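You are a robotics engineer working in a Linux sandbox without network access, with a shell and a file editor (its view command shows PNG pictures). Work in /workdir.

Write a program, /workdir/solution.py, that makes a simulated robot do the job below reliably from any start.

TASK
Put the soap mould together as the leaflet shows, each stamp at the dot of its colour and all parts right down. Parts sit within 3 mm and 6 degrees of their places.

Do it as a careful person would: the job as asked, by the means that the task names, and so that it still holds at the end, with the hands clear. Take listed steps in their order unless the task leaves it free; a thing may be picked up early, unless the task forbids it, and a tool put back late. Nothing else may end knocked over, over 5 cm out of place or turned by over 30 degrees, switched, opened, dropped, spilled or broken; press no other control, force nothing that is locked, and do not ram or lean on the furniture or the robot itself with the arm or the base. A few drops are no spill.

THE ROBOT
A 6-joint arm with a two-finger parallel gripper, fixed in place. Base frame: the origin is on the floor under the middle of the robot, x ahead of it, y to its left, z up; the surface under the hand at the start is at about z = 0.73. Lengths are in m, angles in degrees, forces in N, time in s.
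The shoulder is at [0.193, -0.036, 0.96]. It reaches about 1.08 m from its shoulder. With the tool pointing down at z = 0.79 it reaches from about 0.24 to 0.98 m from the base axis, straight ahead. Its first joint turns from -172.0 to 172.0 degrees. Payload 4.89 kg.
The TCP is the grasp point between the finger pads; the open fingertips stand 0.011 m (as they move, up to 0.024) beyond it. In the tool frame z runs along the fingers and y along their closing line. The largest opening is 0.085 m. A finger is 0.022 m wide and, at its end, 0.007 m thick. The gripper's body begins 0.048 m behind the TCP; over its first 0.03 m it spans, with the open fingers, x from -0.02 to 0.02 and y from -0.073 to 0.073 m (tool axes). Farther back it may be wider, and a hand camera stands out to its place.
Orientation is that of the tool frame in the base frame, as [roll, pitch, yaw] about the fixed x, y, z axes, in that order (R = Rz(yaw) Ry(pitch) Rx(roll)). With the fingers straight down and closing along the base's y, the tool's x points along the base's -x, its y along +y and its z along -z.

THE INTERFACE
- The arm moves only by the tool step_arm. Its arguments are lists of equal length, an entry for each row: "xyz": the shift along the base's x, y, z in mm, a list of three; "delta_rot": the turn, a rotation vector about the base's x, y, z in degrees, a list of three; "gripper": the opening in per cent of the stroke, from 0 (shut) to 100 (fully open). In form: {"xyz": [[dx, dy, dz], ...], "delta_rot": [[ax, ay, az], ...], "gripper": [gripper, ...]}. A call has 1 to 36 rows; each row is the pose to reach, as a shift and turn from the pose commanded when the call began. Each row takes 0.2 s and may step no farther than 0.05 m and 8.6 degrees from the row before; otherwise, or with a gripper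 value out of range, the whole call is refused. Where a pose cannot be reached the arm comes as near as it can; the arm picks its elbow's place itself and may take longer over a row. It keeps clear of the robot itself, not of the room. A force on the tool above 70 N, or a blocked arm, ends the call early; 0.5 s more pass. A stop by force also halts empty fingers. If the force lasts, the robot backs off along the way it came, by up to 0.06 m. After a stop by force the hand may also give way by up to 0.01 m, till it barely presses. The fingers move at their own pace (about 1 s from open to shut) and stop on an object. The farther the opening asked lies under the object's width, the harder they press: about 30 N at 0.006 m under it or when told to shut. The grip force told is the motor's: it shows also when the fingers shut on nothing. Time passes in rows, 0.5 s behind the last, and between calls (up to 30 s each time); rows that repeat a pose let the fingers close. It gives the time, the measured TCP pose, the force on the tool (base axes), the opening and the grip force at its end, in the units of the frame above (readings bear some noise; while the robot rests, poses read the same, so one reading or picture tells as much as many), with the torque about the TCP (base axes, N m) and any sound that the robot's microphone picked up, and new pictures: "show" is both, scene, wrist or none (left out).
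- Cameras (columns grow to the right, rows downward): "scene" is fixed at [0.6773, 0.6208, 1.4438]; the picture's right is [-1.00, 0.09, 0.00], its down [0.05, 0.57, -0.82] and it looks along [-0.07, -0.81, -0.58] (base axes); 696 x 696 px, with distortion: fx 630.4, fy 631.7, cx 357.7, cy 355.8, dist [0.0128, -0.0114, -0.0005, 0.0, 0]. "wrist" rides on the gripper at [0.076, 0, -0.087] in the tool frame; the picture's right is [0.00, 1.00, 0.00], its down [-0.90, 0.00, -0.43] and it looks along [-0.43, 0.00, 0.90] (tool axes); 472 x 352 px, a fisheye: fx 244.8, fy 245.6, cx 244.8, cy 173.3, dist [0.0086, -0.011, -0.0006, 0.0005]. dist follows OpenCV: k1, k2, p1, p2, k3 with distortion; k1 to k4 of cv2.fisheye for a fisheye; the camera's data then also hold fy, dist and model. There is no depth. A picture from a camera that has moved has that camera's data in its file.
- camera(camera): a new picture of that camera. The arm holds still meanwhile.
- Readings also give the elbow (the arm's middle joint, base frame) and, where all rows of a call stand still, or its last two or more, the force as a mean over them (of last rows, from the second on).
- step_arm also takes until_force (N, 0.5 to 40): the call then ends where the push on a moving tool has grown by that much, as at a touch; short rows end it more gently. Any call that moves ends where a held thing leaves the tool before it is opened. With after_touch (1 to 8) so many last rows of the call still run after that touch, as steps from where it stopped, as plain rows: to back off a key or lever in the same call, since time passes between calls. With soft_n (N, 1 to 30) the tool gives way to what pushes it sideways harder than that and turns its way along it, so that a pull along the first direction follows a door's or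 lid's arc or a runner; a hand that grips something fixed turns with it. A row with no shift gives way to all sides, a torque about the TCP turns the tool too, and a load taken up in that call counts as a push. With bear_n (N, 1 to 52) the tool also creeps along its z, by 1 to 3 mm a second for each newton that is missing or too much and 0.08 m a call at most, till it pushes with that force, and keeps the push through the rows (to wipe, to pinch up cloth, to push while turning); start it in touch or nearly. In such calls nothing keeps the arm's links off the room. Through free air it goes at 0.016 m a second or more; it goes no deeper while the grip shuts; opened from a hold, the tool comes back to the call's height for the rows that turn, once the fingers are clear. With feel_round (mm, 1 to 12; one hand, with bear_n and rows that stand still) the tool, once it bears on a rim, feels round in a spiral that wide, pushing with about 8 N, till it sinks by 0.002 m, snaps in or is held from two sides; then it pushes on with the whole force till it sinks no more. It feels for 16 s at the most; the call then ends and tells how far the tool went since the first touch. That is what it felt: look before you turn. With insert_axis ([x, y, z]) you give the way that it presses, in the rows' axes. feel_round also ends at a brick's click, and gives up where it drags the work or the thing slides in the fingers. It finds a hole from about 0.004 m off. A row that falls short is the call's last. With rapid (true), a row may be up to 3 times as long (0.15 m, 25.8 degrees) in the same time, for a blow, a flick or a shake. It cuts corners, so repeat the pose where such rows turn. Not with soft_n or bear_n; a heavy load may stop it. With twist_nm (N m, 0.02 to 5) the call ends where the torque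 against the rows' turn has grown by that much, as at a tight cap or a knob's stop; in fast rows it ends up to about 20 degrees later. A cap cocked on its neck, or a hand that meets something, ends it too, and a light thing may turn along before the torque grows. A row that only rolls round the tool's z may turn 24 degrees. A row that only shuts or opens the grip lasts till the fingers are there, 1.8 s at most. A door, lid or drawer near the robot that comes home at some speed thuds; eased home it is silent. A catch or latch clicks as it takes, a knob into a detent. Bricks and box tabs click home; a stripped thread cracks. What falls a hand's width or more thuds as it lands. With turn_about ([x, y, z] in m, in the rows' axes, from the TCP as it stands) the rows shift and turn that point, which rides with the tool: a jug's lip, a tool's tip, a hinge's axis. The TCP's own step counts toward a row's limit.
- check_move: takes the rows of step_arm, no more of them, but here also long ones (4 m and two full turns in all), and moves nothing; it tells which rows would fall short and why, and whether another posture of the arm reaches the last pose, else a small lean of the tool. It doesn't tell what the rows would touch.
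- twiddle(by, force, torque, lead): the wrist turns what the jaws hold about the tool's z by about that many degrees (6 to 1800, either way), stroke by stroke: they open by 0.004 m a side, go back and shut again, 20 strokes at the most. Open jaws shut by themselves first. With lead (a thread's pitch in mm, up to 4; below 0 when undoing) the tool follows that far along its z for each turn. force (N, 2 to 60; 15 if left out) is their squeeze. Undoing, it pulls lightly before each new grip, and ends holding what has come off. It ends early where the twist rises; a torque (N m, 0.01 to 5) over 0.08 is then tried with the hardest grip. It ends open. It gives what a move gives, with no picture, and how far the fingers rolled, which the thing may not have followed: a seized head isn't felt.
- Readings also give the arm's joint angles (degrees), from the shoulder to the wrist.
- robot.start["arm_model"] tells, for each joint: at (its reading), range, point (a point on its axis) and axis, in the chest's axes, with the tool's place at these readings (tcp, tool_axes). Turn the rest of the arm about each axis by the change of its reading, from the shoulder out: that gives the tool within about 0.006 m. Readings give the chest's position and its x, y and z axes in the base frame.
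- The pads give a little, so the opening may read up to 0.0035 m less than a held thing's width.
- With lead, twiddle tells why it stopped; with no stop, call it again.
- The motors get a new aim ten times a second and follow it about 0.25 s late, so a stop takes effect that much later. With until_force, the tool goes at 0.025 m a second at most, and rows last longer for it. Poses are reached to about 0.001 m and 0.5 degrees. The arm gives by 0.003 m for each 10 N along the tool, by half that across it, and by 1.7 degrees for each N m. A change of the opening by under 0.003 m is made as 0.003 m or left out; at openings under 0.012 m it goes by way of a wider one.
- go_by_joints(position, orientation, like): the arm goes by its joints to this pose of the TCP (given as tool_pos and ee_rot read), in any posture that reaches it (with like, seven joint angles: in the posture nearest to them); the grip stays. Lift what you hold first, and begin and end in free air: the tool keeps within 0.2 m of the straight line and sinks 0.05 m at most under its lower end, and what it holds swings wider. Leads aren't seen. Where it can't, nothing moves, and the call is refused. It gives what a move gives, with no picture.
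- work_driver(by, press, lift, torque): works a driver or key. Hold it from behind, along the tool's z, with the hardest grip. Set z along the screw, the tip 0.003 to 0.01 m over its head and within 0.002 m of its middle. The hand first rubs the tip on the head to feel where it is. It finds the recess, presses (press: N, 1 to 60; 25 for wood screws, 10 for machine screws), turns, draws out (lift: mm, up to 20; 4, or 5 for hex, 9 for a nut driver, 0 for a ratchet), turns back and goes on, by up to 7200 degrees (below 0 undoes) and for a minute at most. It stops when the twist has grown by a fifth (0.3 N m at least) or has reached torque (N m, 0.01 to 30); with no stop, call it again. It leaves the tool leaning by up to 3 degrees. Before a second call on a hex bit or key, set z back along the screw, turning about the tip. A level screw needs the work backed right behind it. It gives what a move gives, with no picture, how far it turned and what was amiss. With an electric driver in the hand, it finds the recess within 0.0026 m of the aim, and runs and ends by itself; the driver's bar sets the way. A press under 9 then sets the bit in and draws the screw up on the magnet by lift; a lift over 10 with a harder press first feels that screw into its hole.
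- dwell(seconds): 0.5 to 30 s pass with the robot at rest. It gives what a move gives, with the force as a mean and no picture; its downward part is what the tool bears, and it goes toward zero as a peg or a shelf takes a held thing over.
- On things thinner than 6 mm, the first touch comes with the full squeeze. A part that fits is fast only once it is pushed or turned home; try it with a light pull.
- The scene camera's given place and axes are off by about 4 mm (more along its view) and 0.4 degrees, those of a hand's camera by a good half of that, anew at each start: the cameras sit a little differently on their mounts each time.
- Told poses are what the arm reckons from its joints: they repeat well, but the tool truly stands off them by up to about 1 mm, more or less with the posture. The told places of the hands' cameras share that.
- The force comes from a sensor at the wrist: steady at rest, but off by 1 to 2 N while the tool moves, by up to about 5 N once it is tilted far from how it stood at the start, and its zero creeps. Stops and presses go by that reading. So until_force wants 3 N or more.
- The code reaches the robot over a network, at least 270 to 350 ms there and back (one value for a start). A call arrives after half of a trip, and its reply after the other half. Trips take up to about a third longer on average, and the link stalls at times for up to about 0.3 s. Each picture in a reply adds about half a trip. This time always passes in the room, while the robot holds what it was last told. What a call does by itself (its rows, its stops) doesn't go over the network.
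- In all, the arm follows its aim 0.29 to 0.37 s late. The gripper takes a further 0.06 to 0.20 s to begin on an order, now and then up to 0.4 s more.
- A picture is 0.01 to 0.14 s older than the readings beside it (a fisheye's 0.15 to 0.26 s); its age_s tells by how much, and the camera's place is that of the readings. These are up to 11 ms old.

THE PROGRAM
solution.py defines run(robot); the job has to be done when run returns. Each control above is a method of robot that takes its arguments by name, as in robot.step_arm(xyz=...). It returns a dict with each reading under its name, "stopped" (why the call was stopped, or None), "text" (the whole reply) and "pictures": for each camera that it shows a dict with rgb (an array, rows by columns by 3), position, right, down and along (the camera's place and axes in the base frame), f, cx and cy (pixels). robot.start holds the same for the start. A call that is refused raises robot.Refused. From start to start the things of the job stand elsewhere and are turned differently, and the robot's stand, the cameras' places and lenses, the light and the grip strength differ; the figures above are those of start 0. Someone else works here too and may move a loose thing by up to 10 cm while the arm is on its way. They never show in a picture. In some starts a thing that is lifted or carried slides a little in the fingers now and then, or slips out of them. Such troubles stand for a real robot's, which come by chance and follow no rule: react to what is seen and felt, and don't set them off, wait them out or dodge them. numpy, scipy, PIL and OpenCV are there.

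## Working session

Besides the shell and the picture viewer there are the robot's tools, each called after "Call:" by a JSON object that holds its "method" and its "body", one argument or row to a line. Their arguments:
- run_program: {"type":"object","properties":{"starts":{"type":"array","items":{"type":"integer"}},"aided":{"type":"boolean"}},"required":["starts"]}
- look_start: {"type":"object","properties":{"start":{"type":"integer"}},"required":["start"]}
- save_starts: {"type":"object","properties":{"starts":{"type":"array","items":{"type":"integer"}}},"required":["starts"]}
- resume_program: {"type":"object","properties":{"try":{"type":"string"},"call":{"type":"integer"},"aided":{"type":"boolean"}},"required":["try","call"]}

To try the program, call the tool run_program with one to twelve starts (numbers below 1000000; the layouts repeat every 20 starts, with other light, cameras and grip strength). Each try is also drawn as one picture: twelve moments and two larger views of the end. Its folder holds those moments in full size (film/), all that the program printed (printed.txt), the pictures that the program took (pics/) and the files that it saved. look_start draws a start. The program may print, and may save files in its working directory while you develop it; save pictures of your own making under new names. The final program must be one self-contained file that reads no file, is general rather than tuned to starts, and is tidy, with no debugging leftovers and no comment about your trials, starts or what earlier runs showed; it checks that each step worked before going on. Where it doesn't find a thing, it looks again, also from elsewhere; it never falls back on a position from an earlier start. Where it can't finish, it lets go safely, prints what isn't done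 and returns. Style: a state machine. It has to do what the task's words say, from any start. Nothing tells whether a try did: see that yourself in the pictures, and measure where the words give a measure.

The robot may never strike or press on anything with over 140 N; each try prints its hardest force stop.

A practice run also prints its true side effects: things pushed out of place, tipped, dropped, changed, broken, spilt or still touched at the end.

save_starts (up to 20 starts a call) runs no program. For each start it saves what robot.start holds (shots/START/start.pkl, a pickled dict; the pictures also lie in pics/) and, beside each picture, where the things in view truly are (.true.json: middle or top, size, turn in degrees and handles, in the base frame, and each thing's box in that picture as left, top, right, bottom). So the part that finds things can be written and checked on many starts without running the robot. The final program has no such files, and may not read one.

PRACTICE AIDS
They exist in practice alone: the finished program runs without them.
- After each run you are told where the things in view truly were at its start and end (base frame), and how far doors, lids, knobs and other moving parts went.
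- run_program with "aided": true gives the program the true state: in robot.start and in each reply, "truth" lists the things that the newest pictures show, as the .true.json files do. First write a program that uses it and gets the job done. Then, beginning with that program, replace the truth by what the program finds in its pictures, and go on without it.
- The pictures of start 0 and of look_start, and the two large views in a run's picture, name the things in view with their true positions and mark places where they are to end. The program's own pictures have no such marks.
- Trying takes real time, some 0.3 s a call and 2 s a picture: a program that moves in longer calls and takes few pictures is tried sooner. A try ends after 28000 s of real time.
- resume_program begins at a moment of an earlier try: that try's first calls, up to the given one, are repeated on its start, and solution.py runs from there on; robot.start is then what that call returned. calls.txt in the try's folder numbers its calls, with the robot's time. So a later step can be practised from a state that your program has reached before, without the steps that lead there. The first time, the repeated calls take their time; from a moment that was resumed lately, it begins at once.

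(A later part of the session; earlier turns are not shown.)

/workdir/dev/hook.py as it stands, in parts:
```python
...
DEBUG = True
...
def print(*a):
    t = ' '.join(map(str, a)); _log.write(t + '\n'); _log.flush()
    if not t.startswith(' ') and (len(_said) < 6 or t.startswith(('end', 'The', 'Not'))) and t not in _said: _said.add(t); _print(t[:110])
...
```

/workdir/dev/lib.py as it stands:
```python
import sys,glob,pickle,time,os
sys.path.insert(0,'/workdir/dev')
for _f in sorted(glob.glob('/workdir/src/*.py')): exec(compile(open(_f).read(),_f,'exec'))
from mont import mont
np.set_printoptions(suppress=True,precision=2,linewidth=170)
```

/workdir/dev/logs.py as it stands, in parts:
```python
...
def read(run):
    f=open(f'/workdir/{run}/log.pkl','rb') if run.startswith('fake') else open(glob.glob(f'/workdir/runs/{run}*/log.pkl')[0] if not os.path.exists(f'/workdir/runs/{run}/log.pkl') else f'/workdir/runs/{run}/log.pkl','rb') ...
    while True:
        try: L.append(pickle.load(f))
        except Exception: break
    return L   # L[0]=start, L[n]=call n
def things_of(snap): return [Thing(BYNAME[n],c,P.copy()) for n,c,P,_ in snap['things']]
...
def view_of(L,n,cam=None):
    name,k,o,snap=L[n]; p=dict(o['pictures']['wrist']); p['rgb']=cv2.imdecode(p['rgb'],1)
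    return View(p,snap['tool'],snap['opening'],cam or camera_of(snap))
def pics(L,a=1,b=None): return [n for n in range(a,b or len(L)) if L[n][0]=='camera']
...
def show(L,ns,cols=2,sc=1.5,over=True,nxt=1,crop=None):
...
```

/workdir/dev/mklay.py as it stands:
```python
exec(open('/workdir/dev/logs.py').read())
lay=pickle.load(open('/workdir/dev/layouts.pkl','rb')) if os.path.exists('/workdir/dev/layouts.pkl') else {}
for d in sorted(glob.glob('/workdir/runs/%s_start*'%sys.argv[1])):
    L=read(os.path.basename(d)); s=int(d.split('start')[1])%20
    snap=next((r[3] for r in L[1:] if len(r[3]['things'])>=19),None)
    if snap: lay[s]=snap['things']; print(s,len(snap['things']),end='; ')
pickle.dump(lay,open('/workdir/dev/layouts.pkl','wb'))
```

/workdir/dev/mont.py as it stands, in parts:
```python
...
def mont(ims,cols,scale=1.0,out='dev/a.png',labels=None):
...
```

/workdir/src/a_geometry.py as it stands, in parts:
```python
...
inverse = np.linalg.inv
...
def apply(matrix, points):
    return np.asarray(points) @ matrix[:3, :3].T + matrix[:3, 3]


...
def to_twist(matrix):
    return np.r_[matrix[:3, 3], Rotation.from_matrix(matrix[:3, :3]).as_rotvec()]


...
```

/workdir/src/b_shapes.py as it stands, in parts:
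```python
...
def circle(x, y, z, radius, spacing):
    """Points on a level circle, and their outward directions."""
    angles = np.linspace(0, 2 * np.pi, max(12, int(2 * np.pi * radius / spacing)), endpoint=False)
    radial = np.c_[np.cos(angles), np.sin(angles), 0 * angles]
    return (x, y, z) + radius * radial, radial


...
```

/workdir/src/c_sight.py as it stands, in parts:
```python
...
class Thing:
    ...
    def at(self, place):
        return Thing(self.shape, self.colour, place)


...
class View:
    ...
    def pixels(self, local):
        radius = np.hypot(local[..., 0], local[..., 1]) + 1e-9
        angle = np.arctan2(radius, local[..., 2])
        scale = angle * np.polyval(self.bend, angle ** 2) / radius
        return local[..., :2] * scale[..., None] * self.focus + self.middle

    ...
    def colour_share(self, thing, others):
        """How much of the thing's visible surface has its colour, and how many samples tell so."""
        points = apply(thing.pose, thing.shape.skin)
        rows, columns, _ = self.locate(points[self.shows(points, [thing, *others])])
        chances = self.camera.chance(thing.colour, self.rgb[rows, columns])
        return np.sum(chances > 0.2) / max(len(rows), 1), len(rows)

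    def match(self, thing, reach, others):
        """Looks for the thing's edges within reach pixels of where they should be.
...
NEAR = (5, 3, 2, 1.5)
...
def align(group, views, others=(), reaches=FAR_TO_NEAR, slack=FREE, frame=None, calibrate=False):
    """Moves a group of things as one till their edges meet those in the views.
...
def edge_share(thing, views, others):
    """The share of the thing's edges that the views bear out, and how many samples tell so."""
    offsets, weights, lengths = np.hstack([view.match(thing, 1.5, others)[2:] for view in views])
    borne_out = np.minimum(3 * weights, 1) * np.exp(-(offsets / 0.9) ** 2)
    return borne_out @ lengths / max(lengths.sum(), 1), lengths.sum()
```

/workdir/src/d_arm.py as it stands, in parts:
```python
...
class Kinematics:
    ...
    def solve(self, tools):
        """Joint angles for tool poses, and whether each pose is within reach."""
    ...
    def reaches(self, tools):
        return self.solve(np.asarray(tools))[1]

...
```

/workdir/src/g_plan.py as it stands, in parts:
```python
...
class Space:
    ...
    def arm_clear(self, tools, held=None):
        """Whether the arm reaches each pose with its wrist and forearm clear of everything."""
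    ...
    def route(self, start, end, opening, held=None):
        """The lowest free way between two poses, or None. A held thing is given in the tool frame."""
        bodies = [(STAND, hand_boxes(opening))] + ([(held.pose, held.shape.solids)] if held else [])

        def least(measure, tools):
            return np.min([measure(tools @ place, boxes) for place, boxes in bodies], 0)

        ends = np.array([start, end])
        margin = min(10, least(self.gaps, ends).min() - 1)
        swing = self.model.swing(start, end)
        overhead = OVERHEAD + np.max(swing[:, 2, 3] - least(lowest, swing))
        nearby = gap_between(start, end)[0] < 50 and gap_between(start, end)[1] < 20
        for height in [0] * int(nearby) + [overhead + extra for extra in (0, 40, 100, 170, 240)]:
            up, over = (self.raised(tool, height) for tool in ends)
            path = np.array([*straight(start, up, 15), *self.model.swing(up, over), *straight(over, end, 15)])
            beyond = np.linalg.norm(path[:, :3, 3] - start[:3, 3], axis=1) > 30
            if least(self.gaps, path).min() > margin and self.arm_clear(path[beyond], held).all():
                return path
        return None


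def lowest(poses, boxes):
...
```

```bash
cd /workdir && cat > dev/st.sh <<'E'
#!/bin/bash
# compact view of a log: states on one line per part
grep -v '^    [a-z]' $1 | sed -E 's/(\.[0-9][0-9])[0-9]+/\1/g; s/-0\. /0 /g; s/-0\.\]/0]/g; s/\. / /g; s/\b0\./\./g' | awk '/^ > /{ if($2=="choose"){printf "\n"}; printf "[%s %s]", substr($2,1,4), $4; if($2=="inspect"){printf "%s %s",$11,$12}; next} {sub(/^ +/,""); gsub(/ +/," "); printf " %s", $0}' | cut -c1-${2:-900}; echo
E
dev/st.sh runs/011_start2/log.txt 2600
```

```text
[find 0] bed .83 [ 630.74 -227.69 730 ] 47.99[cali 2] cal [np.float64(.72), np.float64(.58), np.float64(.68)] .99 ['purple', 'green', 'yellow', 'pink'] [ 3.34 -.54 -.16 0 0 0 ] [112 114 117.][surv 8] bed .73 2526.11 [ .42 .37 0 0 0 -.06]
[choo 32][insp 32]green stamp inspect stamp .76 [ 324.13 -299.72 748.73] [-.02 -.02 1 ][pick 36] grip 42.0 42.1 38.2 [.9 0 2.9] [ .36 -.1 -.59 -.12 -.11 .14][lift 43][carr 45] held .93 [-.3 .03 .03 -.12 -.03 .25][inse 48] held .83 [-.19 .18 .03 -.05 -.53 .13] slid .91 [-.42 .19 .05 -.12 -2.09 .17] bed .77 869.49 [-.74 -.1 0 0 0 .02] held .86 [ .41 -.18 .1 -.03 .01 -.05] slid .92 [ .28 -.17 .54 -.06 .49 -.07] bed .73 828.46 [ .27 -.17 0 0 0 .01] in .12 [.3 .9 6.2] [-.16 .13 -.01] [-.61 -.25 .12 -.53 .19 -.23][veri 55] bed .81 1882.60 [ .13 .19 0 0 0 -.03] verify green stamp [1.04 .24] .81
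[choo 60][insp 60]yellow stamp inspect stamp .8 [ 365.72 -387.02 748.75] [-.01 0 1 ][pick 64] grip 54.0 54.1 38.7 [.4 .1 0 ] [-.49 .12 -.18 .18 0 .23][lift 71][carr 73] held .7 [-.18 .14 -.01 -.03 -.91 .15] slid .9 [-2.55 -.06 3.53 -.01 -4.19 .19][inse 76] held .7 [-.05 -.06 -.03 .04 .93 -.02] slid .98 [ 1.94 .11 -3.5 0 4.05 .01] bed .77 615.60 [ .24 -.17 0 0 0 -.04] held .8 [-.27 .01 -.05 0 -1.05 .02] slid .91 [-1.75 -.03 2.22 .03 -3.31 .02] bed .75 548.95 [ .41 -.13 0 0 0 -.11] in -1.64 [-1.6 -1.5 1.6] [-.09 .13 .04] [ 1.29 .02 -1.64 -.13 -.26 .08][veri 83] bed .79 1300.97 [-.35 .2 0 0 0 .11] verify yellow stamp [.63 .93] .92
[choo 88][insp 88]purple stamp inspect stamp .84 [ 296.65 -518.17 740.02] [.22 .01 .97][pick 92] grip 54.0 54.1 38.1 [.9 .1 1.1] [-.39 -.3 -.36 .2 -.2 -.06][lift 99][carr 101] held .79 [-.39 .25 .09 -.05 -.24 .12][inse 104] held .82 [-.09 .04 .15 -.04 -.04 .16] bed .82 461.23 [-.33 -.18 0 0 0 -.03] held .8 [-.4 -.19 -.09 .06 .21 -.11] bed .83 392.17 [ .22 -.19 0 0 0 .05] in .08 [-.5 -.2 6 ] [.28 .14 .05] [-.37 -.2 .08 .16 -.33 0 ][veri 111] bed .82 1217.40 [ .21 -.16 0 0 0 -.07] verify purple stamp [.56 .59] .93
[choo 116][insp 116]pink stamp inspect stamp .78 [ 210.23 -373.36 744.06] [-.04 .39 .92][pick 120] pick: the fingers met something (None)[reco 125][surv 128] bed .77 2878.69 [-.27 .6 0 0 0 .17]
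[choo 148][insp 148]pink stamp inspect stamp .78 [ 210.4 -373.17 744.26] [-.04 .42 .91][pick 153] grip 42.0 42.1 38.1 [0 .4 3.6] [-.25 .16 -.35 .1 -.37 -.3 ][lift 160][carr 162] held .81 [ .01 .22 -.13 -.21 -.59 .13] slid .89 [ 1.79 -.09 -2.84 -.41 .45 .24][set_ 163] held .58 [ .18 -.07 .13 .04 -.33 -.13] slid .69 [-1.79 .17 3.07 .02 -1.69 -.05] down .16 [.1 .2 .5][insp 171]pink stamp inspect stamp .72 [ 448.6 -148.11 737.04] [0 .03 1 ][pick 177] grip 54.0 54.1 37.9 [ .1 -.1 .1] [ .19 -.46 -.57 -.21 .38 .35][lift 184][carr 186] held .92 [ .11 -.08 .12 -.1 -.43 .04][inse 189] held .81 [-.16 .05 .07 .02 -.33 -.09] bed .82 412.92 [-.47 -.58 0 0 0 -.02] held .83 [-.12 .11 .1 -.05 .02 .03] bed .83 375.12 [ .04 .2 0 0 0 0 ] in -.23 [.2 .7 3.1] [.08 .1 .01] [ .32 -.64 -.23 -.17 -.02 -.08][veri 196] bed .82 1221.83 [-.12 -.04 0 0 0 -.02] verify pink stamp [.73 .59] .82
[choo 201][insp 201]wood long inspect long wall .78 [918.84 59.25 764.48] [0 0 1.][pick 205] grip 16.0 16.1 30.6 [ .1 -.5 .7] [-.23 .19 -.44 .11 .06 .08][lift 211][carr 213] held .51 [-.09 .05 0 .16 .05 -.09][inse 216] held .52 [-.18 .26 -.05 .2 .09 .17] slid .6 [-.22 .25 -.45 .3 -.13 .17] bed .81 457.21 [ .78 .36 0 0 0 -.01] held .66 [-.07 -.19 -.02 -.1 .13 -.07] bed .81 465.61 [ .05 -.11 0 0 0 .01] in 3.18 [.8 .1 .2] [-.02 .2 -.01] [-.06 .02 3.18 -.16 .39 -.29] insert: the long wall stopped 3 mm short of its seat[reco 221][carr 223] held .49 [ .01 -.07 .16 0 -.69 .15][inse 226] held .59 [ .05 .24 .02 .16 .1 -.01] bed .8 458.43 [-.1 .16 0 0 0 .01] held .65 [ .11 -.03 -.07 -.07 .22 -.06] bed .8 468.31 [ .22 -.13 0 0 0 -.03] in -.03 [-.4 .7 3 ] [ .01 .09 -.01] [-.03 -.71 -.03 -.05 -.08 -.05][veri 233] bed .81 1174.88 [-.35 -.05 0 0 0 .05] verify long wall [.77 .79] .36
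[choo 238][insp 238]wood long inspect long wall .73 [840.79 40.78 764.18] [0 0 1.][pick 242] grip 16.0 16.1 26.3 [-.1 .6 0 ] [-.08 .29 .17 -.05 -.06 -.13][lift 247][carr 249] held .42 [-.27 .26 .02 .34 -.05 .17][inse 252] held .44 [ .2 -.06 0 -.01 -.09 .01] bed .77 476.32 [-.51 -.67 0 0 0 -.02] held .47 [ .12 -.16 0 -.02 -.18 0 ] bed .74 495.34 [-.05 -.13 0 0 0 .04] in 2.8 [1.3 .2 .4] [-.03 .14 -.01] [ .3 -.52 2.8 .08 .04 .29] insert: the long wall stopped 3 mm short of its seat[reco 257][carr 259] held .47 [-.07 -.09 -.02 -.22 -.25 .12][inse 262] held .48 [ .02 .23 0 -.03 -.19 .02] bed .79 476.02 [ .13 .09 0 0 0 -.06] held .48 [ .02 .12 .06 -.03 -.15 .03] bed .74 493.46 [ .05 -.17 0 0 0 .02] in 9.05 [.5 .2 1.1] [-.11 .09 .03] [ .53 .39 9.05 .05 -.17 -.23] insert: the long wall stopped 9 mm short of its seat[reco 267][carr 269] held .48 [-.11 -.12 -.16 -.13 1.18 -.21][inse 272] held .53 [-.24 -.14 -.16 -.16 .62 -.09] bed .77 482.37 [-.08 .35 0 0 0 .03] held .55 [.21 .21 0 .06 .21 .24] bed .77 502.31 [ 0 -.28 0 0 0 -.04] in 9.56 [ .2 -.4 .5] [.02 .04 0 ] [-.48 .61 9.56 .09 .25 .13] insert: the long wall stopped 10 mm short of its seat[reco 277][carr 279] held .46 [-.18 -.36 -.2 -.18 1.18 -.19][inse 282] held .49 [-.02 .19 -.09 .13 .25 .05] bed .74 492.28 [ .21 .1 0 0 0 -.02] held .52 [ .24 .06 -.03 .05 .11 .05] bed .76 508.08 [ .15 .1 0 0 0 .01] in .1 [-1.2 .9 4.6] [ .09 .07 -.01] [ .36 -.54 .1 -.11 -.19 -.28][veri 289] bed .81 1167.80 [-.22 -.04 0 0 0 .01] verify long wall [.27 .6 ] .45
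[choo 294][insp 294]red pin inspect pin .69 [ 427.84 -555.42 778.43] [-.02 .01 1 ][pick 298] grip 16.8 16.9 29.3 [ .6 -.2 -.3] [-.58 .06 0 -.18 -.4 .11][lift 303][carr 305] held .5 [-.1 -.03 -.02 .29 -.05 0 ][inse 307] held .55 [-.21 .02 -.06 .09 .07 0 ] slid .62 [-4.3 .02 4.55 -.13 -5.07 0 ] bed .85 605.89 [ .2 1.04 0 0 0 -.15] held .64 [-.05 -.09 0 .1 .09 .02] bed .84 684.90 [ .09 -.28 0 0 0 .03] in 48.32 [1 .1 .6] [-.05 .14 0 ] [ .84 -.03 48.32 -.07 -.35 .09] insert: the pin stopped 48 mm short of its seat[reco 312][carr 314] held .66 [.32 .05 .1 .13 .26 0 ][inse 316] held .66 [-.31 -.02 -.06 .04 .1 .01] bed .85 638.36 [ .04 .02 0 0 0 -.02] held .65 [-.24 .03 -.04 -.15 .06 -.02] bed .83 686.77 [-.09 .09 0 0 0 .02] in 48.18 [ .6 .1 -.3] [0 .1 0 ] [ .16 -.53 48.18 -.09 .06 .1 ] insert: the pin stopped 48 mm short of its seat[reco 321][carr 323] held .66 [ .17 -.01 .06 .15 .25 .01][inse 325] held .68 [ .1 .05 .04 -.02 .18 -.01] bed .85 635.29 [-.02 -.14 0 0 0 -.02] held .66 [-.05 .08 0 0 .09 -.01] bed .84 683.26 [-.12 .35 0 0 0 .03] in 48.18 [ .3 .4 -.4] [-.06 .04 -.01] [-.11 .65 48.18 -.02 .08 -.4 ] insert: the pin stopped 48 mm short of its seat[reco 330][carr 332] held .67 [-.23 0 -.04 .12 .1 .01][inse 334] held .7 [-.07 .06 0 -.08 .08 -.02] bed .85 633.46 [ .22 -.13 0 0 0 -.02] held .69 [ .1 -.12 .05 .21 .07 .03] bed .83 686.64 [-.19 -.02 0 0 0 -.03] in 48.16 [ 1.1 -.4 .2] [.06 .16 0 ] [ .28 -.01 48.16 -.07 -.07 .13] insert: the pin stopped 48 mm short of its seat[reco 339][carr 341] held .67 [-.09 .03 -.01 -.03 .09 -.01][inse 343] held .72 [-.25 -.02 -.04 -.01 .03 0 ] bed .85 636.69 [ .17 -.07 0 0 0 .03] held .69 [.18 0 .06 .06 .08 0 ] bed .84 688.43 [-.04 -.03 0 0 0 .01] in 48.12 [.3 .2 .5] [-.02 .04 0 ] [-.35 .27 48.12 -.08 .13 .1 ] insert: the pin stopped 48 mm short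 of its seat[reco 348][carr 350] held .7 [-.17 .07 -.03 -.15 .06 -.02][inse 352] held .69 [-.01 -.07 .02 .12 .07 .02] bed .85 636.11 [.15 .06 0 0 0 .02] held .68 [ .27 -.05 .08 .16 .08 .02] bed .84 687.25 [-.19 -.16 0 0 0 -.01] in 48.07 [-.6 .4 2.3] [-.04 -.02 -.02] [-.1 -.52 48.07 .19 -.26 .07] insert: the pin stopped 48 mm short of its seat[reco 357][carr 359] held .72 [-.18 .09 -.02 -.17 0 -.02][inse 361] held .71 [ .08 .05 .04 -.11 .04 -.02] bed .86 634.69 [-.08 .1 0 0 0 .01] held .66 [-.16 .02 -.03 -.01 -.04 0 ] bed .83 687.24 [ .06 .05 0 0 0 -.02] in 47.84 [ .5 -.2 .6] [-.05 .1 -.01] [ .27 1.16 47.84 .29 .24 .12] insert: the pin stopped 48 mm short of its seat[reco 366][carr 368] held .67 [ .04 .04 .02 -.04 .14 -.01][inse 370] held .66 [-.15 -.05 -.04 .14 .08 .02] bed .85 635.74
```

```bash
cd /workdir && python3 - <<'E'
exec(open('dev/logs.py').read())
L=read('011_start2')
for n in (124,125,52,221,267):
    name,k,o,s=L[n]; t=o['text'].split('\n'); print(n,name,len(k.get('xyz',[])),k.get('until_force'),o.get('stopped'),[x for x in t if not x.startswith(('joint','elbow','chest','ee_rot','clock','opening','gripper'))]); 
print(L[125][2].keys())
show(L,[123,212+2,217,308],sc=1.5)
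E
dev/st.sh runs/011_start0/log.txt 1000 | head -12
```

```text
124 camera 0 None None ['taken']
125 step_arm 9 6.0 None ['tool_pos: [0.2322, -0.3393, 0.7749]', 'ft_force: [1.6, 1.2, 1.2]', 'moment: [0.05, -0.06, -0.04]', "out of reach, approached as far as the arm can: row 6 (row 6: the arm would meet the robot's body; short by 0.006 m and 0.0 degrees)"]
52 step_arm 1 6.0 None ['tool_pos: [0.6551, -0.2073, 0.7866]', 'ft_force: [0.7, 0.6, 0.4]', 'moment: [-0.08, 0.09, 0.01]']
221 step_arm 4 8 stopped in row 4: the force on the tool changed by as much as was asked; the commanded pose now lies on the row's line, as far along as the tool got ['tool_pos: [0.6126, -0.1999, 0.8016]', 'ft_force: [0.8, 0.1, 0.2]', 'moment: [-0.02, 0.2, -0.01]', "stopped in row 4: the force on the tool changed by as much as was asked; the commanded pose now lies on the row's line, as far along as the tool got"]
267 step_arm 4 8 stopped in row 4: the force on the tool changed by as much as was asked; the commanded pose now lies on the row's line, as far along as the tool got ['tool_pos: [0.6648, -0.2482, 0.8074]', 'ft_force: [0.5, 0.2, 1.1]', 'moment: [-0.11, 0.09, 0.03]', "stopped in row 4: the force on the tool changed by as much as was asked; the commanded pose now lies on the row's line, as far along as the tool got"]
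dict_keys(['stopped', 'text', 'clock', 'tool_pos', 'ee_rot', 'ft_force', 'moment', 'opening', 'gripper_force', 'joint angles', 'elbow', 'out of reach, approached as far as the arm can', "joints allow a turn about the tool's z of", 'chest position', 'chest axes', 'pictures'])
[find 0] bed .87 [ 528.92 -329.51 730 ] 47.99[cali 2] cal [np.float64(.68), np.float64(.57), np.float64(.6)] .99 ['purple', 'green', 'yellow', 'pink'] [ .2 .39 .63 -.01 0 0 ] [102 105 109.][surv 8] bed .66 2610.11 [ .36 .33 0 0 0 .06]
[choo 33][insp 33]purple stamp inspect stamp .78 [ 204.73 -550.01 748.44] [-.01 0 1 ][pick 37] grip 54.0 54.0 29.4 [ .1 -.5 .5] [-.42 -.71 .12 -.13 .21 -.19][lift 43][carr 45] held .8 [-.12 .16 .15 .12 -.15 -.13] slid .91 [-1.49 -.04 2.3 .18 -1.88 -.14][inse 48] held .86 [ .45 -.1 -.07 .09 -.39 -.09] bed .75 613.62 [-.58 -.88 0 0 0 -.06] held .86 [-.1 -.02 -.07 .03 -.06 .04] bed .75 531.81 [-.04 -.02 0 0 0 .02] in 2.08 [ .3 -.5 1.6] [ .08 -.01 0 ] [ .08 .33 2.08 .29 -.05 -.07][veri 55] bed .75 1206.31 [ .21 .21 0 0 0 .06] verify purple stamp [.85 5.8 ] .72 verify: the purple stamp does not sit right[reco 60][surv 60] bed .63 2649.94 [ .45 .75 0 0 0 .03]
[choo 80][insp 80]purple stamp inspect: no free way[reco 80][surv 80] bed .62 2649.10 [-.07 -.01 0 0 0 .03]
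[choo 100][insp 100]yellow stamp inspect: no free way[reco 100][surv 100] survey: no free way[reco 102][surv 102] bed .62 2356.07 [ .06 .49 0 0 0 0 ]
[choo 122][insp 122]purple stamp inspect: no free way[reco 122][surv 122] survey: no free way[reco 122][surv 122] survey: no free way[reco 124][surv 124] bed .64 2678.67 [ .07 -.15 0 0 0 -.04]
[choo 144][insp 144]yellow stamp inspect stamp .9 [ 296.18 -458.57 748.62] [0 0 1.][pick 148] grip 54.0 54.0 29.2 [-.5 -.5 .8] [.26 .35 .41 .22 .19 .22][lift 154][carr 156] held .61 [ .06 .04 .02 -.11 -.71 .24] slid .88 [-3.43 -.07 5.16 -.06 -5.29 .28][inse 159] held .64 [ .13 -.03 -.17 0 -.62 -.09] slid .73 [ 2.86 0 -6.83 -.05 6.83 -.05] bed .65 611.30 [-.21 -.5 0 0 0 -.07] held .68 [ .12 .04 .05 -.04 -.29 .04] slid .9 [-2.06 .07 3.66 -.04 -4.29 .12] bed .69 529.69 [ .01 .18 0 0 0 -.06] in -1.2 [-.3 -.9 .8] [ .05 -.02 -.01] [-1.11 .34 -1.2 .16 .15 .08][veri 166] bed .68 1369.22 [ .05 -.06 0 0 0 .04] verify yellow stamp [.67 .24] .97
[choo 171][insp 171]purple stamp inspect stamp .82 [ 582.81 -281.03 757.61] [-.15 0 .99][pick 175] grip 54.0 54.30 29.8 [-.2 -.1 .5] [ 1.12 .54 .22 -.06 .13 .16][lift 182][carr 184] held .76 [-.03 .3 .1 .28 .47 -.31][inse 187] held .69 [ .24 .1 -.04 .13 -.67 -.11] slid .75 [ .14 .07 .13 .19 -1.99 -.16] bed .79 444.03 [-.13 -.42 0 0 0 -.04] held .71 [ .08 .09 .17 .03 .49 -.13] bed .75 391.82 [ .04 .05 0 0 0 .05] in 3.4 [-.5 -.3 -.4] [ .04 -.08 0 ] [ .44 -.58 3.4 -.1 -.22 .15] insert: the purple stamp stopped 3 mm short of its seat[reco 192][carr 194] held .76 [-.2 .07 .14 -.05 .25 .07][inse 197] held .75 [ .18 0 -.22 .08 -.74 -.06] bed .79 442.58 [-.14 -.04 0 0 0 0 ] held .78 [-.12 -.03 -.04 .01 .04 -.09] bed .77 393.05 [ .02 .29 0 0 0 .02] in -.04 [-.4 -.4 1 ] [ .04 -.07 .01] [-.42 -.26 -.04 .14 .23 -.29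][veri 204] bed .73 1249.78 [ .12 -.41 0 0 0 .03] verify purple stamp [.98 .46] .89
[choo 209][insp 209]pink stamp inspect stamp .79 [ 147.11 -457.14 748.85] [.01 0 1 ][pick 213] grip 54.0 54.0 29.3 [-.6 -.4 .6] [-.28 .26 .03 .05 -.02 -.11][lift 219][carr 221] held .63 [ .12 .01 .39 -.09 .04 .14] slid .77 [-.88 .03 2.06 -.21 -1.12 .06][inse 224] held .74 [-.09 0 -.21 .03 -.06 -.08] bed .8 443.16 [-.71 .02 0 0 0 -.03] held .82 [ .67 .12 .06 .01 .2 -.01] bed .72 388.81 [ .21 -.09 0 0 0 -.05] in -1.12 [-.7 .4 3.2] [ .07 -.1 .03] [ .37 .41 -1.12 -.03 .23 .3 ][veri 231] bed .75 1264.36 [ .04 .47 0 0 0 -.15] verify pink stamp [.58 .36] .88
[choo 236][insp 236]green stamp inspect stamp .79 [ 285.48 -339.8 746.24] [-.17 .42 .89][pick 240] grip 54.0 45.90 .1 [-.3 .3 -.2] [ .43 .62 -.72 -.02 .11 -.25] pick: the fingers did not close on the stamp[reco 248][surv 250] bed .66 2144.38 [ .38 .53 0 0 0 .29]
[choo 270][insp 270]green stamp inspect stamp .73 [ 284.78 -340.2 747.22] [-.19 .43 .88][pick 274] grip 54.0 45.90 .0 [-.4 .1 -.3] [ .37 .18 -.31 .29 .14 .12] pick: the fingers did not close on the stamp[reco 282][surv 284] survey: no free way[reco 294][surv 294] survey: no free way[reco 294][surv 294] bed .67 2616.61 [ .32 -.18 0 0 0 -.03]
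[choo 314][insp 314]green stamp inspect stamp .76 [ 282.87 -340.08 746.29] [-.19 .46 .87][pick 318] grip 54.0 54.0 29.3 [-.2 0 .5] [ .9 .35 -1.46 .06 .06 .02][lift 324][carr 326] held .8 [-.33 .25 -.02 -.23 -.17 .52][inse 329] held .69 [ .79 .04 .07 -.18 -.1 .21] bed .74 586.37 [-.53 -.25 0 0 0 -.08] held .73 [-.28 -.29 -.1 -.03 -.01 -.06] bed .74 486.03 [ .07 -.21 0 0 0 .04] in -.13 [-1.1 -1 .5] [ .1 -.13 -.02] [-.21 .28 -.13 -.14 -.16 .02][veri 336] bed .79 1329.85 [ .08 .13 0 0 0 -.05] verify green stamp [.56 .71] .81
[choo 341][insp 341]wood long inspect long wall .75 [746.08 -66.56 764.56] [0 0 1.][pick 345] grip 16.0 16.0 22.0 [-1.3 -.5 .6] [-.61 .72 -.44 .24 .13 -.15][lift 350][carr 352] held .39 [-.13 .47 .07 .44 -.34 .27][inse 355] held .61 [ .01 -.08 -.03 .05 .12 -.03] bed .86 445.93 [ .28 .01 0 0 0 .16] held .62 [ .23 -.16 -.07 -.04 .39 -.12] bed .82 463.64 [-.22 -.26 0 0 0 -.01] in 1.23 [-.9 -.5 .3] [ .1 -.19 0 ] [-1.32 .06 1.23 -.25 .15 0 ][veri 362] bed .74 1137.98 [ .15 .19 0 0 0 -.15] verify long wall [2.78 1.43] .3 verify: the long wall does not sit right[reco 367][surv 367] bed .58 2674.52 [ .17 .35 0 0 0 -.02] seat green stamp None [[ .71 .71 .44 .91 .26] [204 204 204 182 194 ]] seat pink stamp None [[ .73 .69 .09 .4 .41] [204 204 87 204 204 ]]Traceback (most recent call last):
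  File "<stdin>", line 6, in <module>
  File "<string>", line 34, in show
  File "<string>", line 13, in view_of
KeyError: 'wrist'
```

View /workdir/dev/a.png

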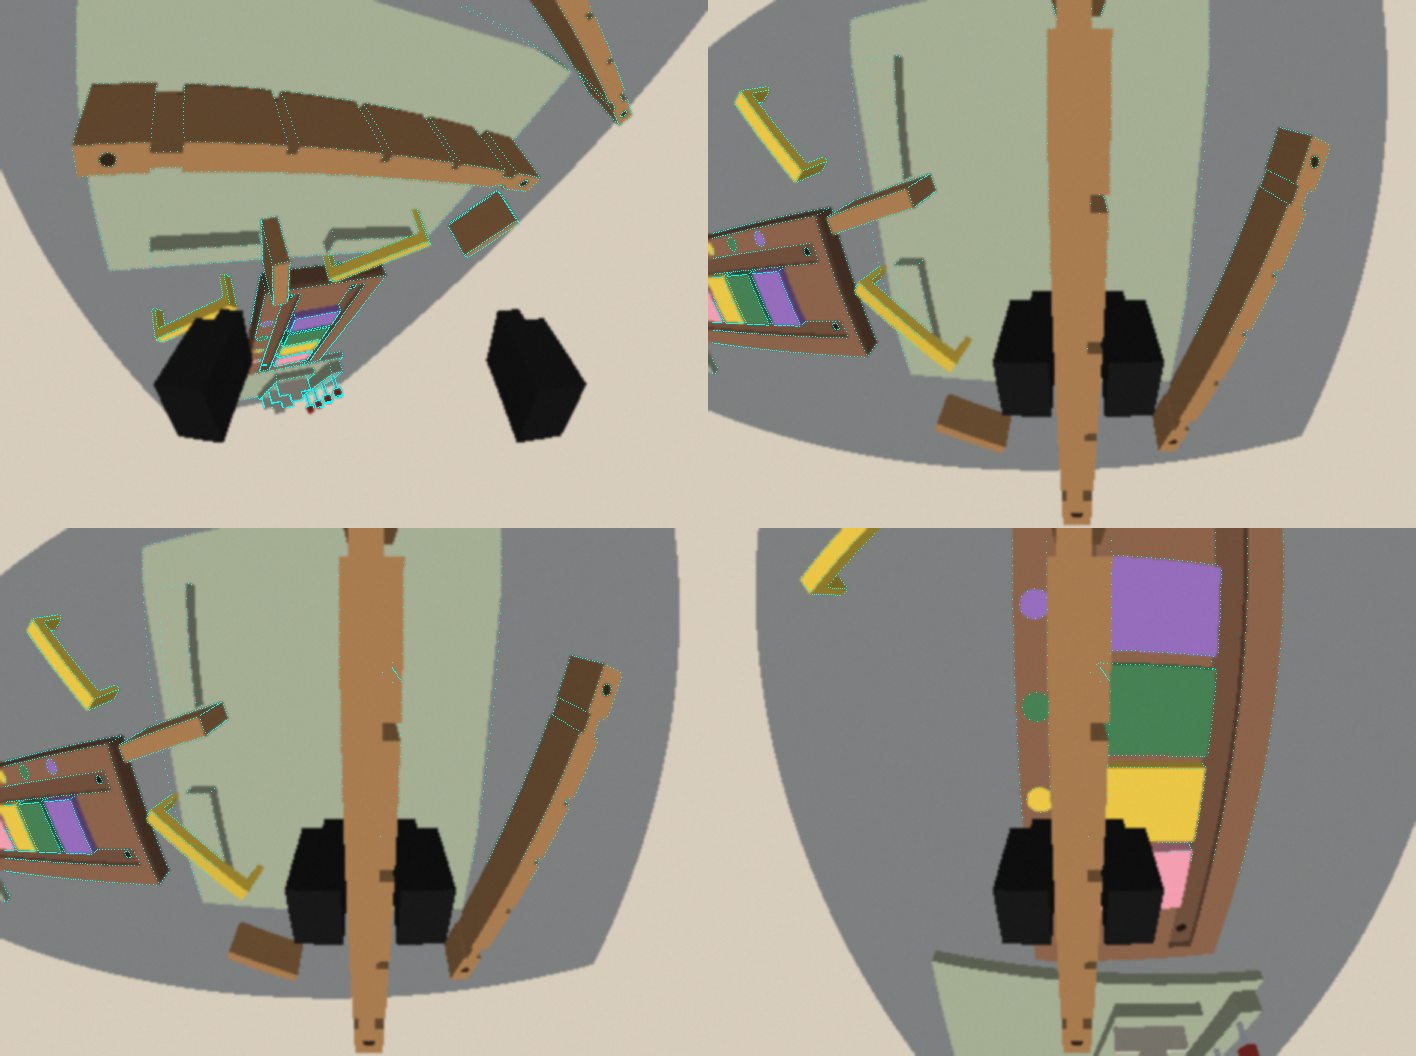

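```bash
cd /workdir && python3 - <<'E'
exec(open('dev/logs.py').read())
L=read('011_start2'); print(L[125][2]['joint angles'],L[125][2]['elbow'],L[125][2]['ee_rot'])
L=read('011_start0')
for n in range(240,249):
    name,k,o,s=L[n]; print(n,name,len(k.get('xyz',[])),o.get('tool_pos'),o.get('ee_rot'),o.get('opening'),o.get('ft_force'),o.get('stopped'))
show(L,pics(L,236,248)+pics(L,362,367)+pics(L,355,362)[-1:],sc=1.4)
E
```

```text
[-52.9, 49.7, 0.0, 144.6, 219.1, 146.3, -92.1] [0.261, -0.2539, 1.235] [-142.2, -50.4, -172.5]
240 camera 0 None None None None None
241 step_arm 1 [0.3195, -0.3343, 0.8609] [155.5, 13.4, -107.9] 0.0848 [-0.4, 0.5, 0.7] None
242 step_arm 2 [0.3195, -0.3343, 0.8608] [155.4, 13.4, -107.9] 0.07 [-0.3, 0.5, 0.5] None
243 step_arm 25 [0.312, -0.3247, 0.8494] [-154.9, 9.7, 114.6] 0.07 [-0.7, -0.1, -0.4] None
244 step_arm 3 [0.3119, -0.3251, 0.8099] [-154.9, 9.6, 114.7] 0.07 [-0.6, 0.0, -0.2] None
245 camera 0 None None None None None
246 step_arm 10 [0.2977, -0.3391, 0.7704] [-155.1, 9.2, 114.7] 0.07 [-0.3, 0.3, -0.3] None
247 step_arm 2 [0.2977, -0.339, 0.7705] [-155.1, 9.2, 114.7] 0.0459 [-0.3, 0.3, -0.2] None
248 step_arm 2 [0.2977, -0.339, 0.7705] [-155.1, 9.2, 114.7] 0.07 [-0.5, -0.1, -0.2] None
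```

View /workdir/dev/a.png

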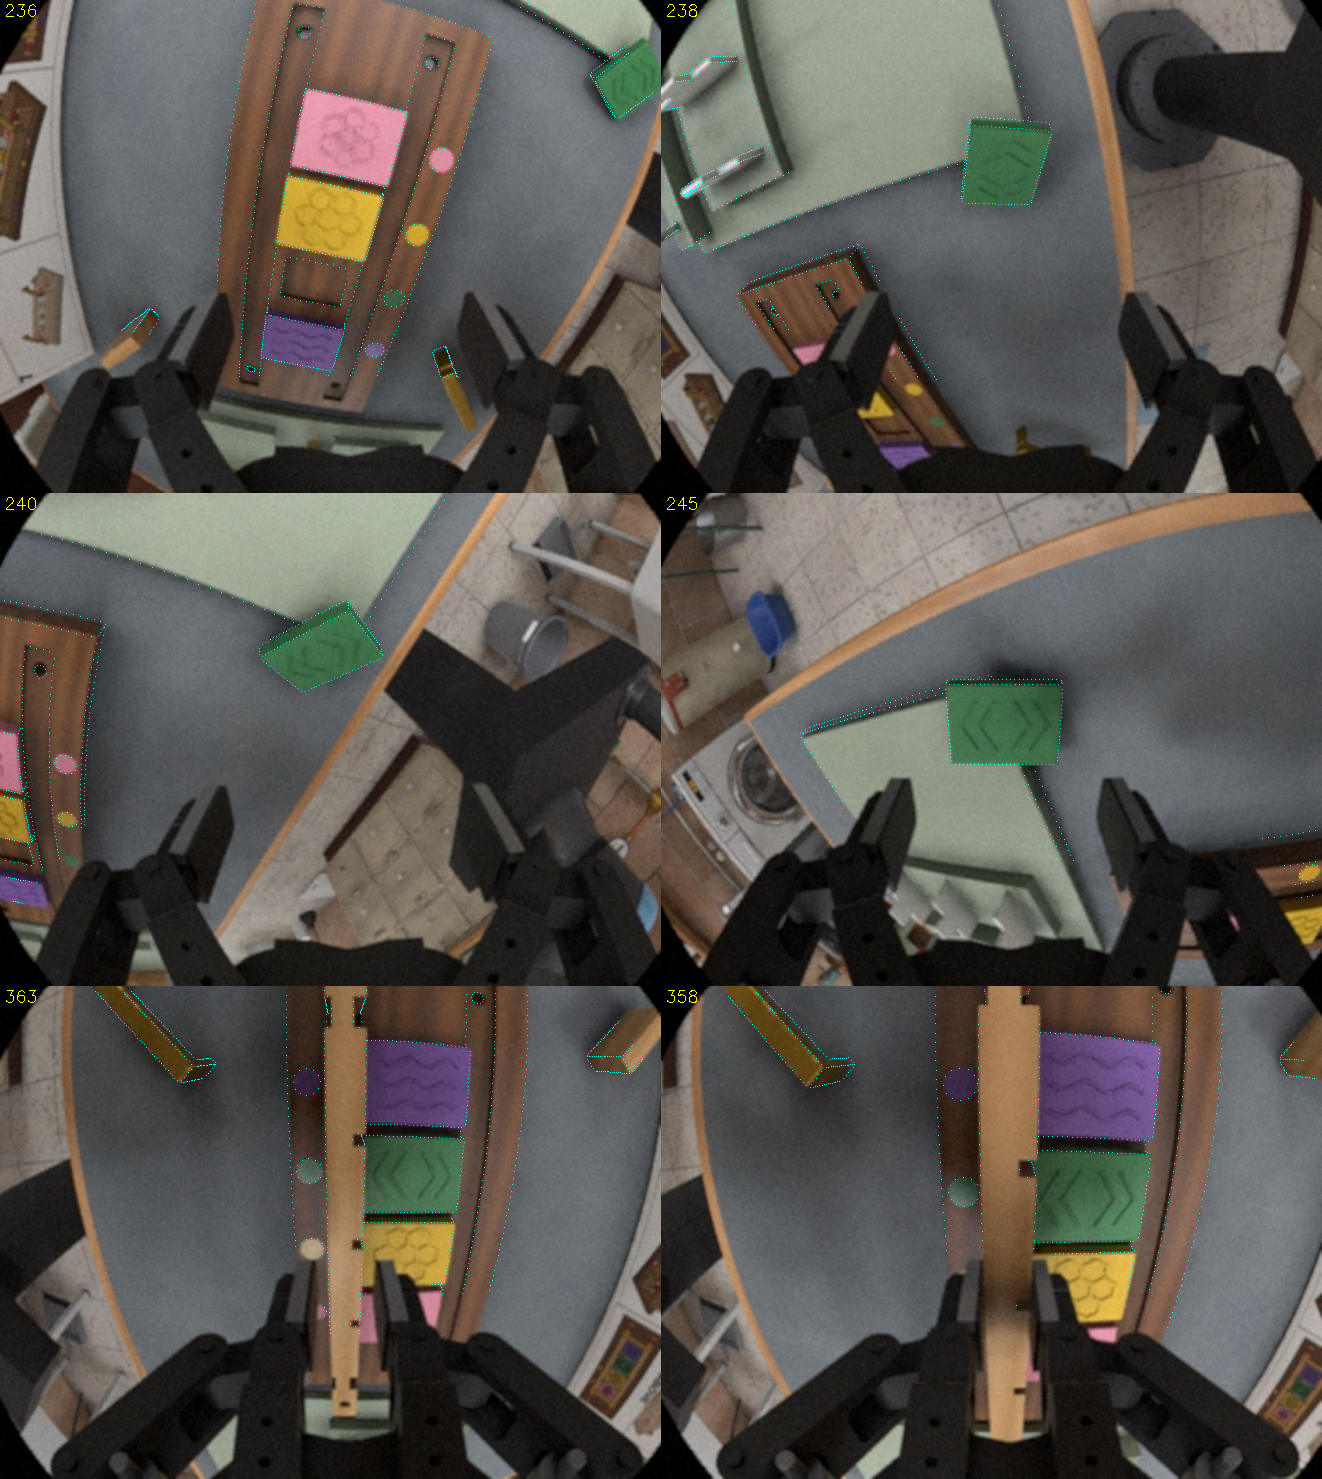

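```bash
cd /workdir
python3 - <<'E'
p='src/g_plan.py'; s=open(p).read()
s=s.replace('''                return path
        return None
''','''                return path
            if DEBUG and height > overhead + 200: print('   route', start[:3, 3], end[:3, 3], margin, least(self.gaps, path).min(), len(path), least(self.gaps, path).argmin(), np.flatnonzero(~self.model.reaches(path)), np.flatnonzero(~self.arm_clear(path, held)), np.degrees(self.model.solve(ends)[0]).round().ravel())
        return None
''')
open(p,'w').write(s)
E
timeout 150 python3 dev/fake.py 0 > /tmp/f0.txt & cd /workdir; timeout 150 python3 dev/fake.py 1 > /tmp/f1.txt; wait; grep -h -A1 "route" fake/[01]/log.txt | cut -c1-400 | head -20
```

```text
   route [924.07  75.94 968.76] [ 459.9  -588.92  904.46] 10 -3.0 73 37 [] [] [ -4.  60.  25.  85.  90.  -4. -67.  35.  80. 115.  90.  -7.]
inspect: no free way
--
   route [775.44 267.5  961.43] [ 361.08 -672.02  903.56] 10 -3.0 91 55 [] [] [ 15.  43.  57.  96. 104.  15. -76.  38.  74. 112.  90.  14.]
inspect: no free way
--
   route [ 216.31 -693.87  931.73] [ 695.05 -316.41  884.38] 10 3.0 66 35 [] [35 36 37 38 39 40 41 42 43 44 45] [-94.  43.  60.  81.  72.   7. -38.  42.  67.  96.  88.   7.]
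inspect: no free way
--
   route [ 174.18 -713.38  894.3 ] [ 546.6  -717.33  903.39] 10 -3.0 52 24 [23 24 25 26 27 28 29 30 31 32] [23 24 25 26 27 28 29 30 31 32] [-99.  56.  44.  64.  67.  -2. -65.  59.  35.  95.  90.  -5.]
inspect: no free way
```

```bash
cd /workdir && cat >> dev/logs.py <<'E'
def resid(thing,v,others,sc=3,reach=1.5,im=None):
    """green: borne out; red: not"""
    if im is None: im=cv2.resize(v.rgb,None,fx=sc,fy=sc,interpolation=cv2.INTER_CUBIC)
    P,pull,off,w,ln=v.match(thing,reach,others)
    for p,o,ww,l in zip(v.pixels(apply(inverse(v.pose),P)),off,w,ln):
        q=np.round((p+.5)*sc-.5).astype(int); good=min(3*ww,1)*np.exp(-(o/.9)**2)
        cv2.circle(im,tuple(map(int,q)),1,(0,255,0) if good>.5 else (255,0,0) if ww>.15 else (0,0,255),-1)
    return im
def around(im,v,thing,sc,pad=12):
    p=v.pixels(apply(inverse(v.pose)@thing.pose,thing.shape.skin)); a=np.maximum(p.min(0)-pad,0)*sc; b=(p.max(0)+pad)*sc
    return np.ascontiguousarray(im[int(a[1]):int(b[1]),int(a[0]):int(b[0])])
E
python3 - <<'E'
exec(open('dev/logs.py').read())
L=read('011_start0'); ns=pics(L,362,368); print(ns)
T=things_of(L[364][3]); part=[t for t,r in zip(T,L[364][3]['things']) if r[3]][0]; oth=[t for t in T if t is not part]
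V=[view_of(L,n) for n in ns]
for v in V: print(edge_share(part,[v],oth),v.colour_share(part,oth))
p2=part.at(part.pose); align([p2],V,oth,NEAR,(1,1,1,1.5,1.5,1.5)); print(to_twist(inverse(part.pose)@p2.pose), to_twist(inverse(T[0].pose)@part.pose), to_twist(inverse(T[0].pose)@p2.pose))
mont([around(resid(part,v,oth),v,part,3) for v in V],2)
E
```

```text
[363, 367]
(np.float64(0.8139683158165372), np.float64(184.7056511435524)) (np.float64(0.7964601769911505), 113)
(np.float64(0.5192147512333224), np.float64(229.26849169625493)) (np.float64(0.5324384787472036), 447)
[-0.28 -0.65  1.19 -0.01  0.01 -0.  ] [ -1.32 -35.94  18.23  -0.     0.    -0.  ] [ -1.6  -36.59  19.43  -0.02   0.02  -0.  ]
```

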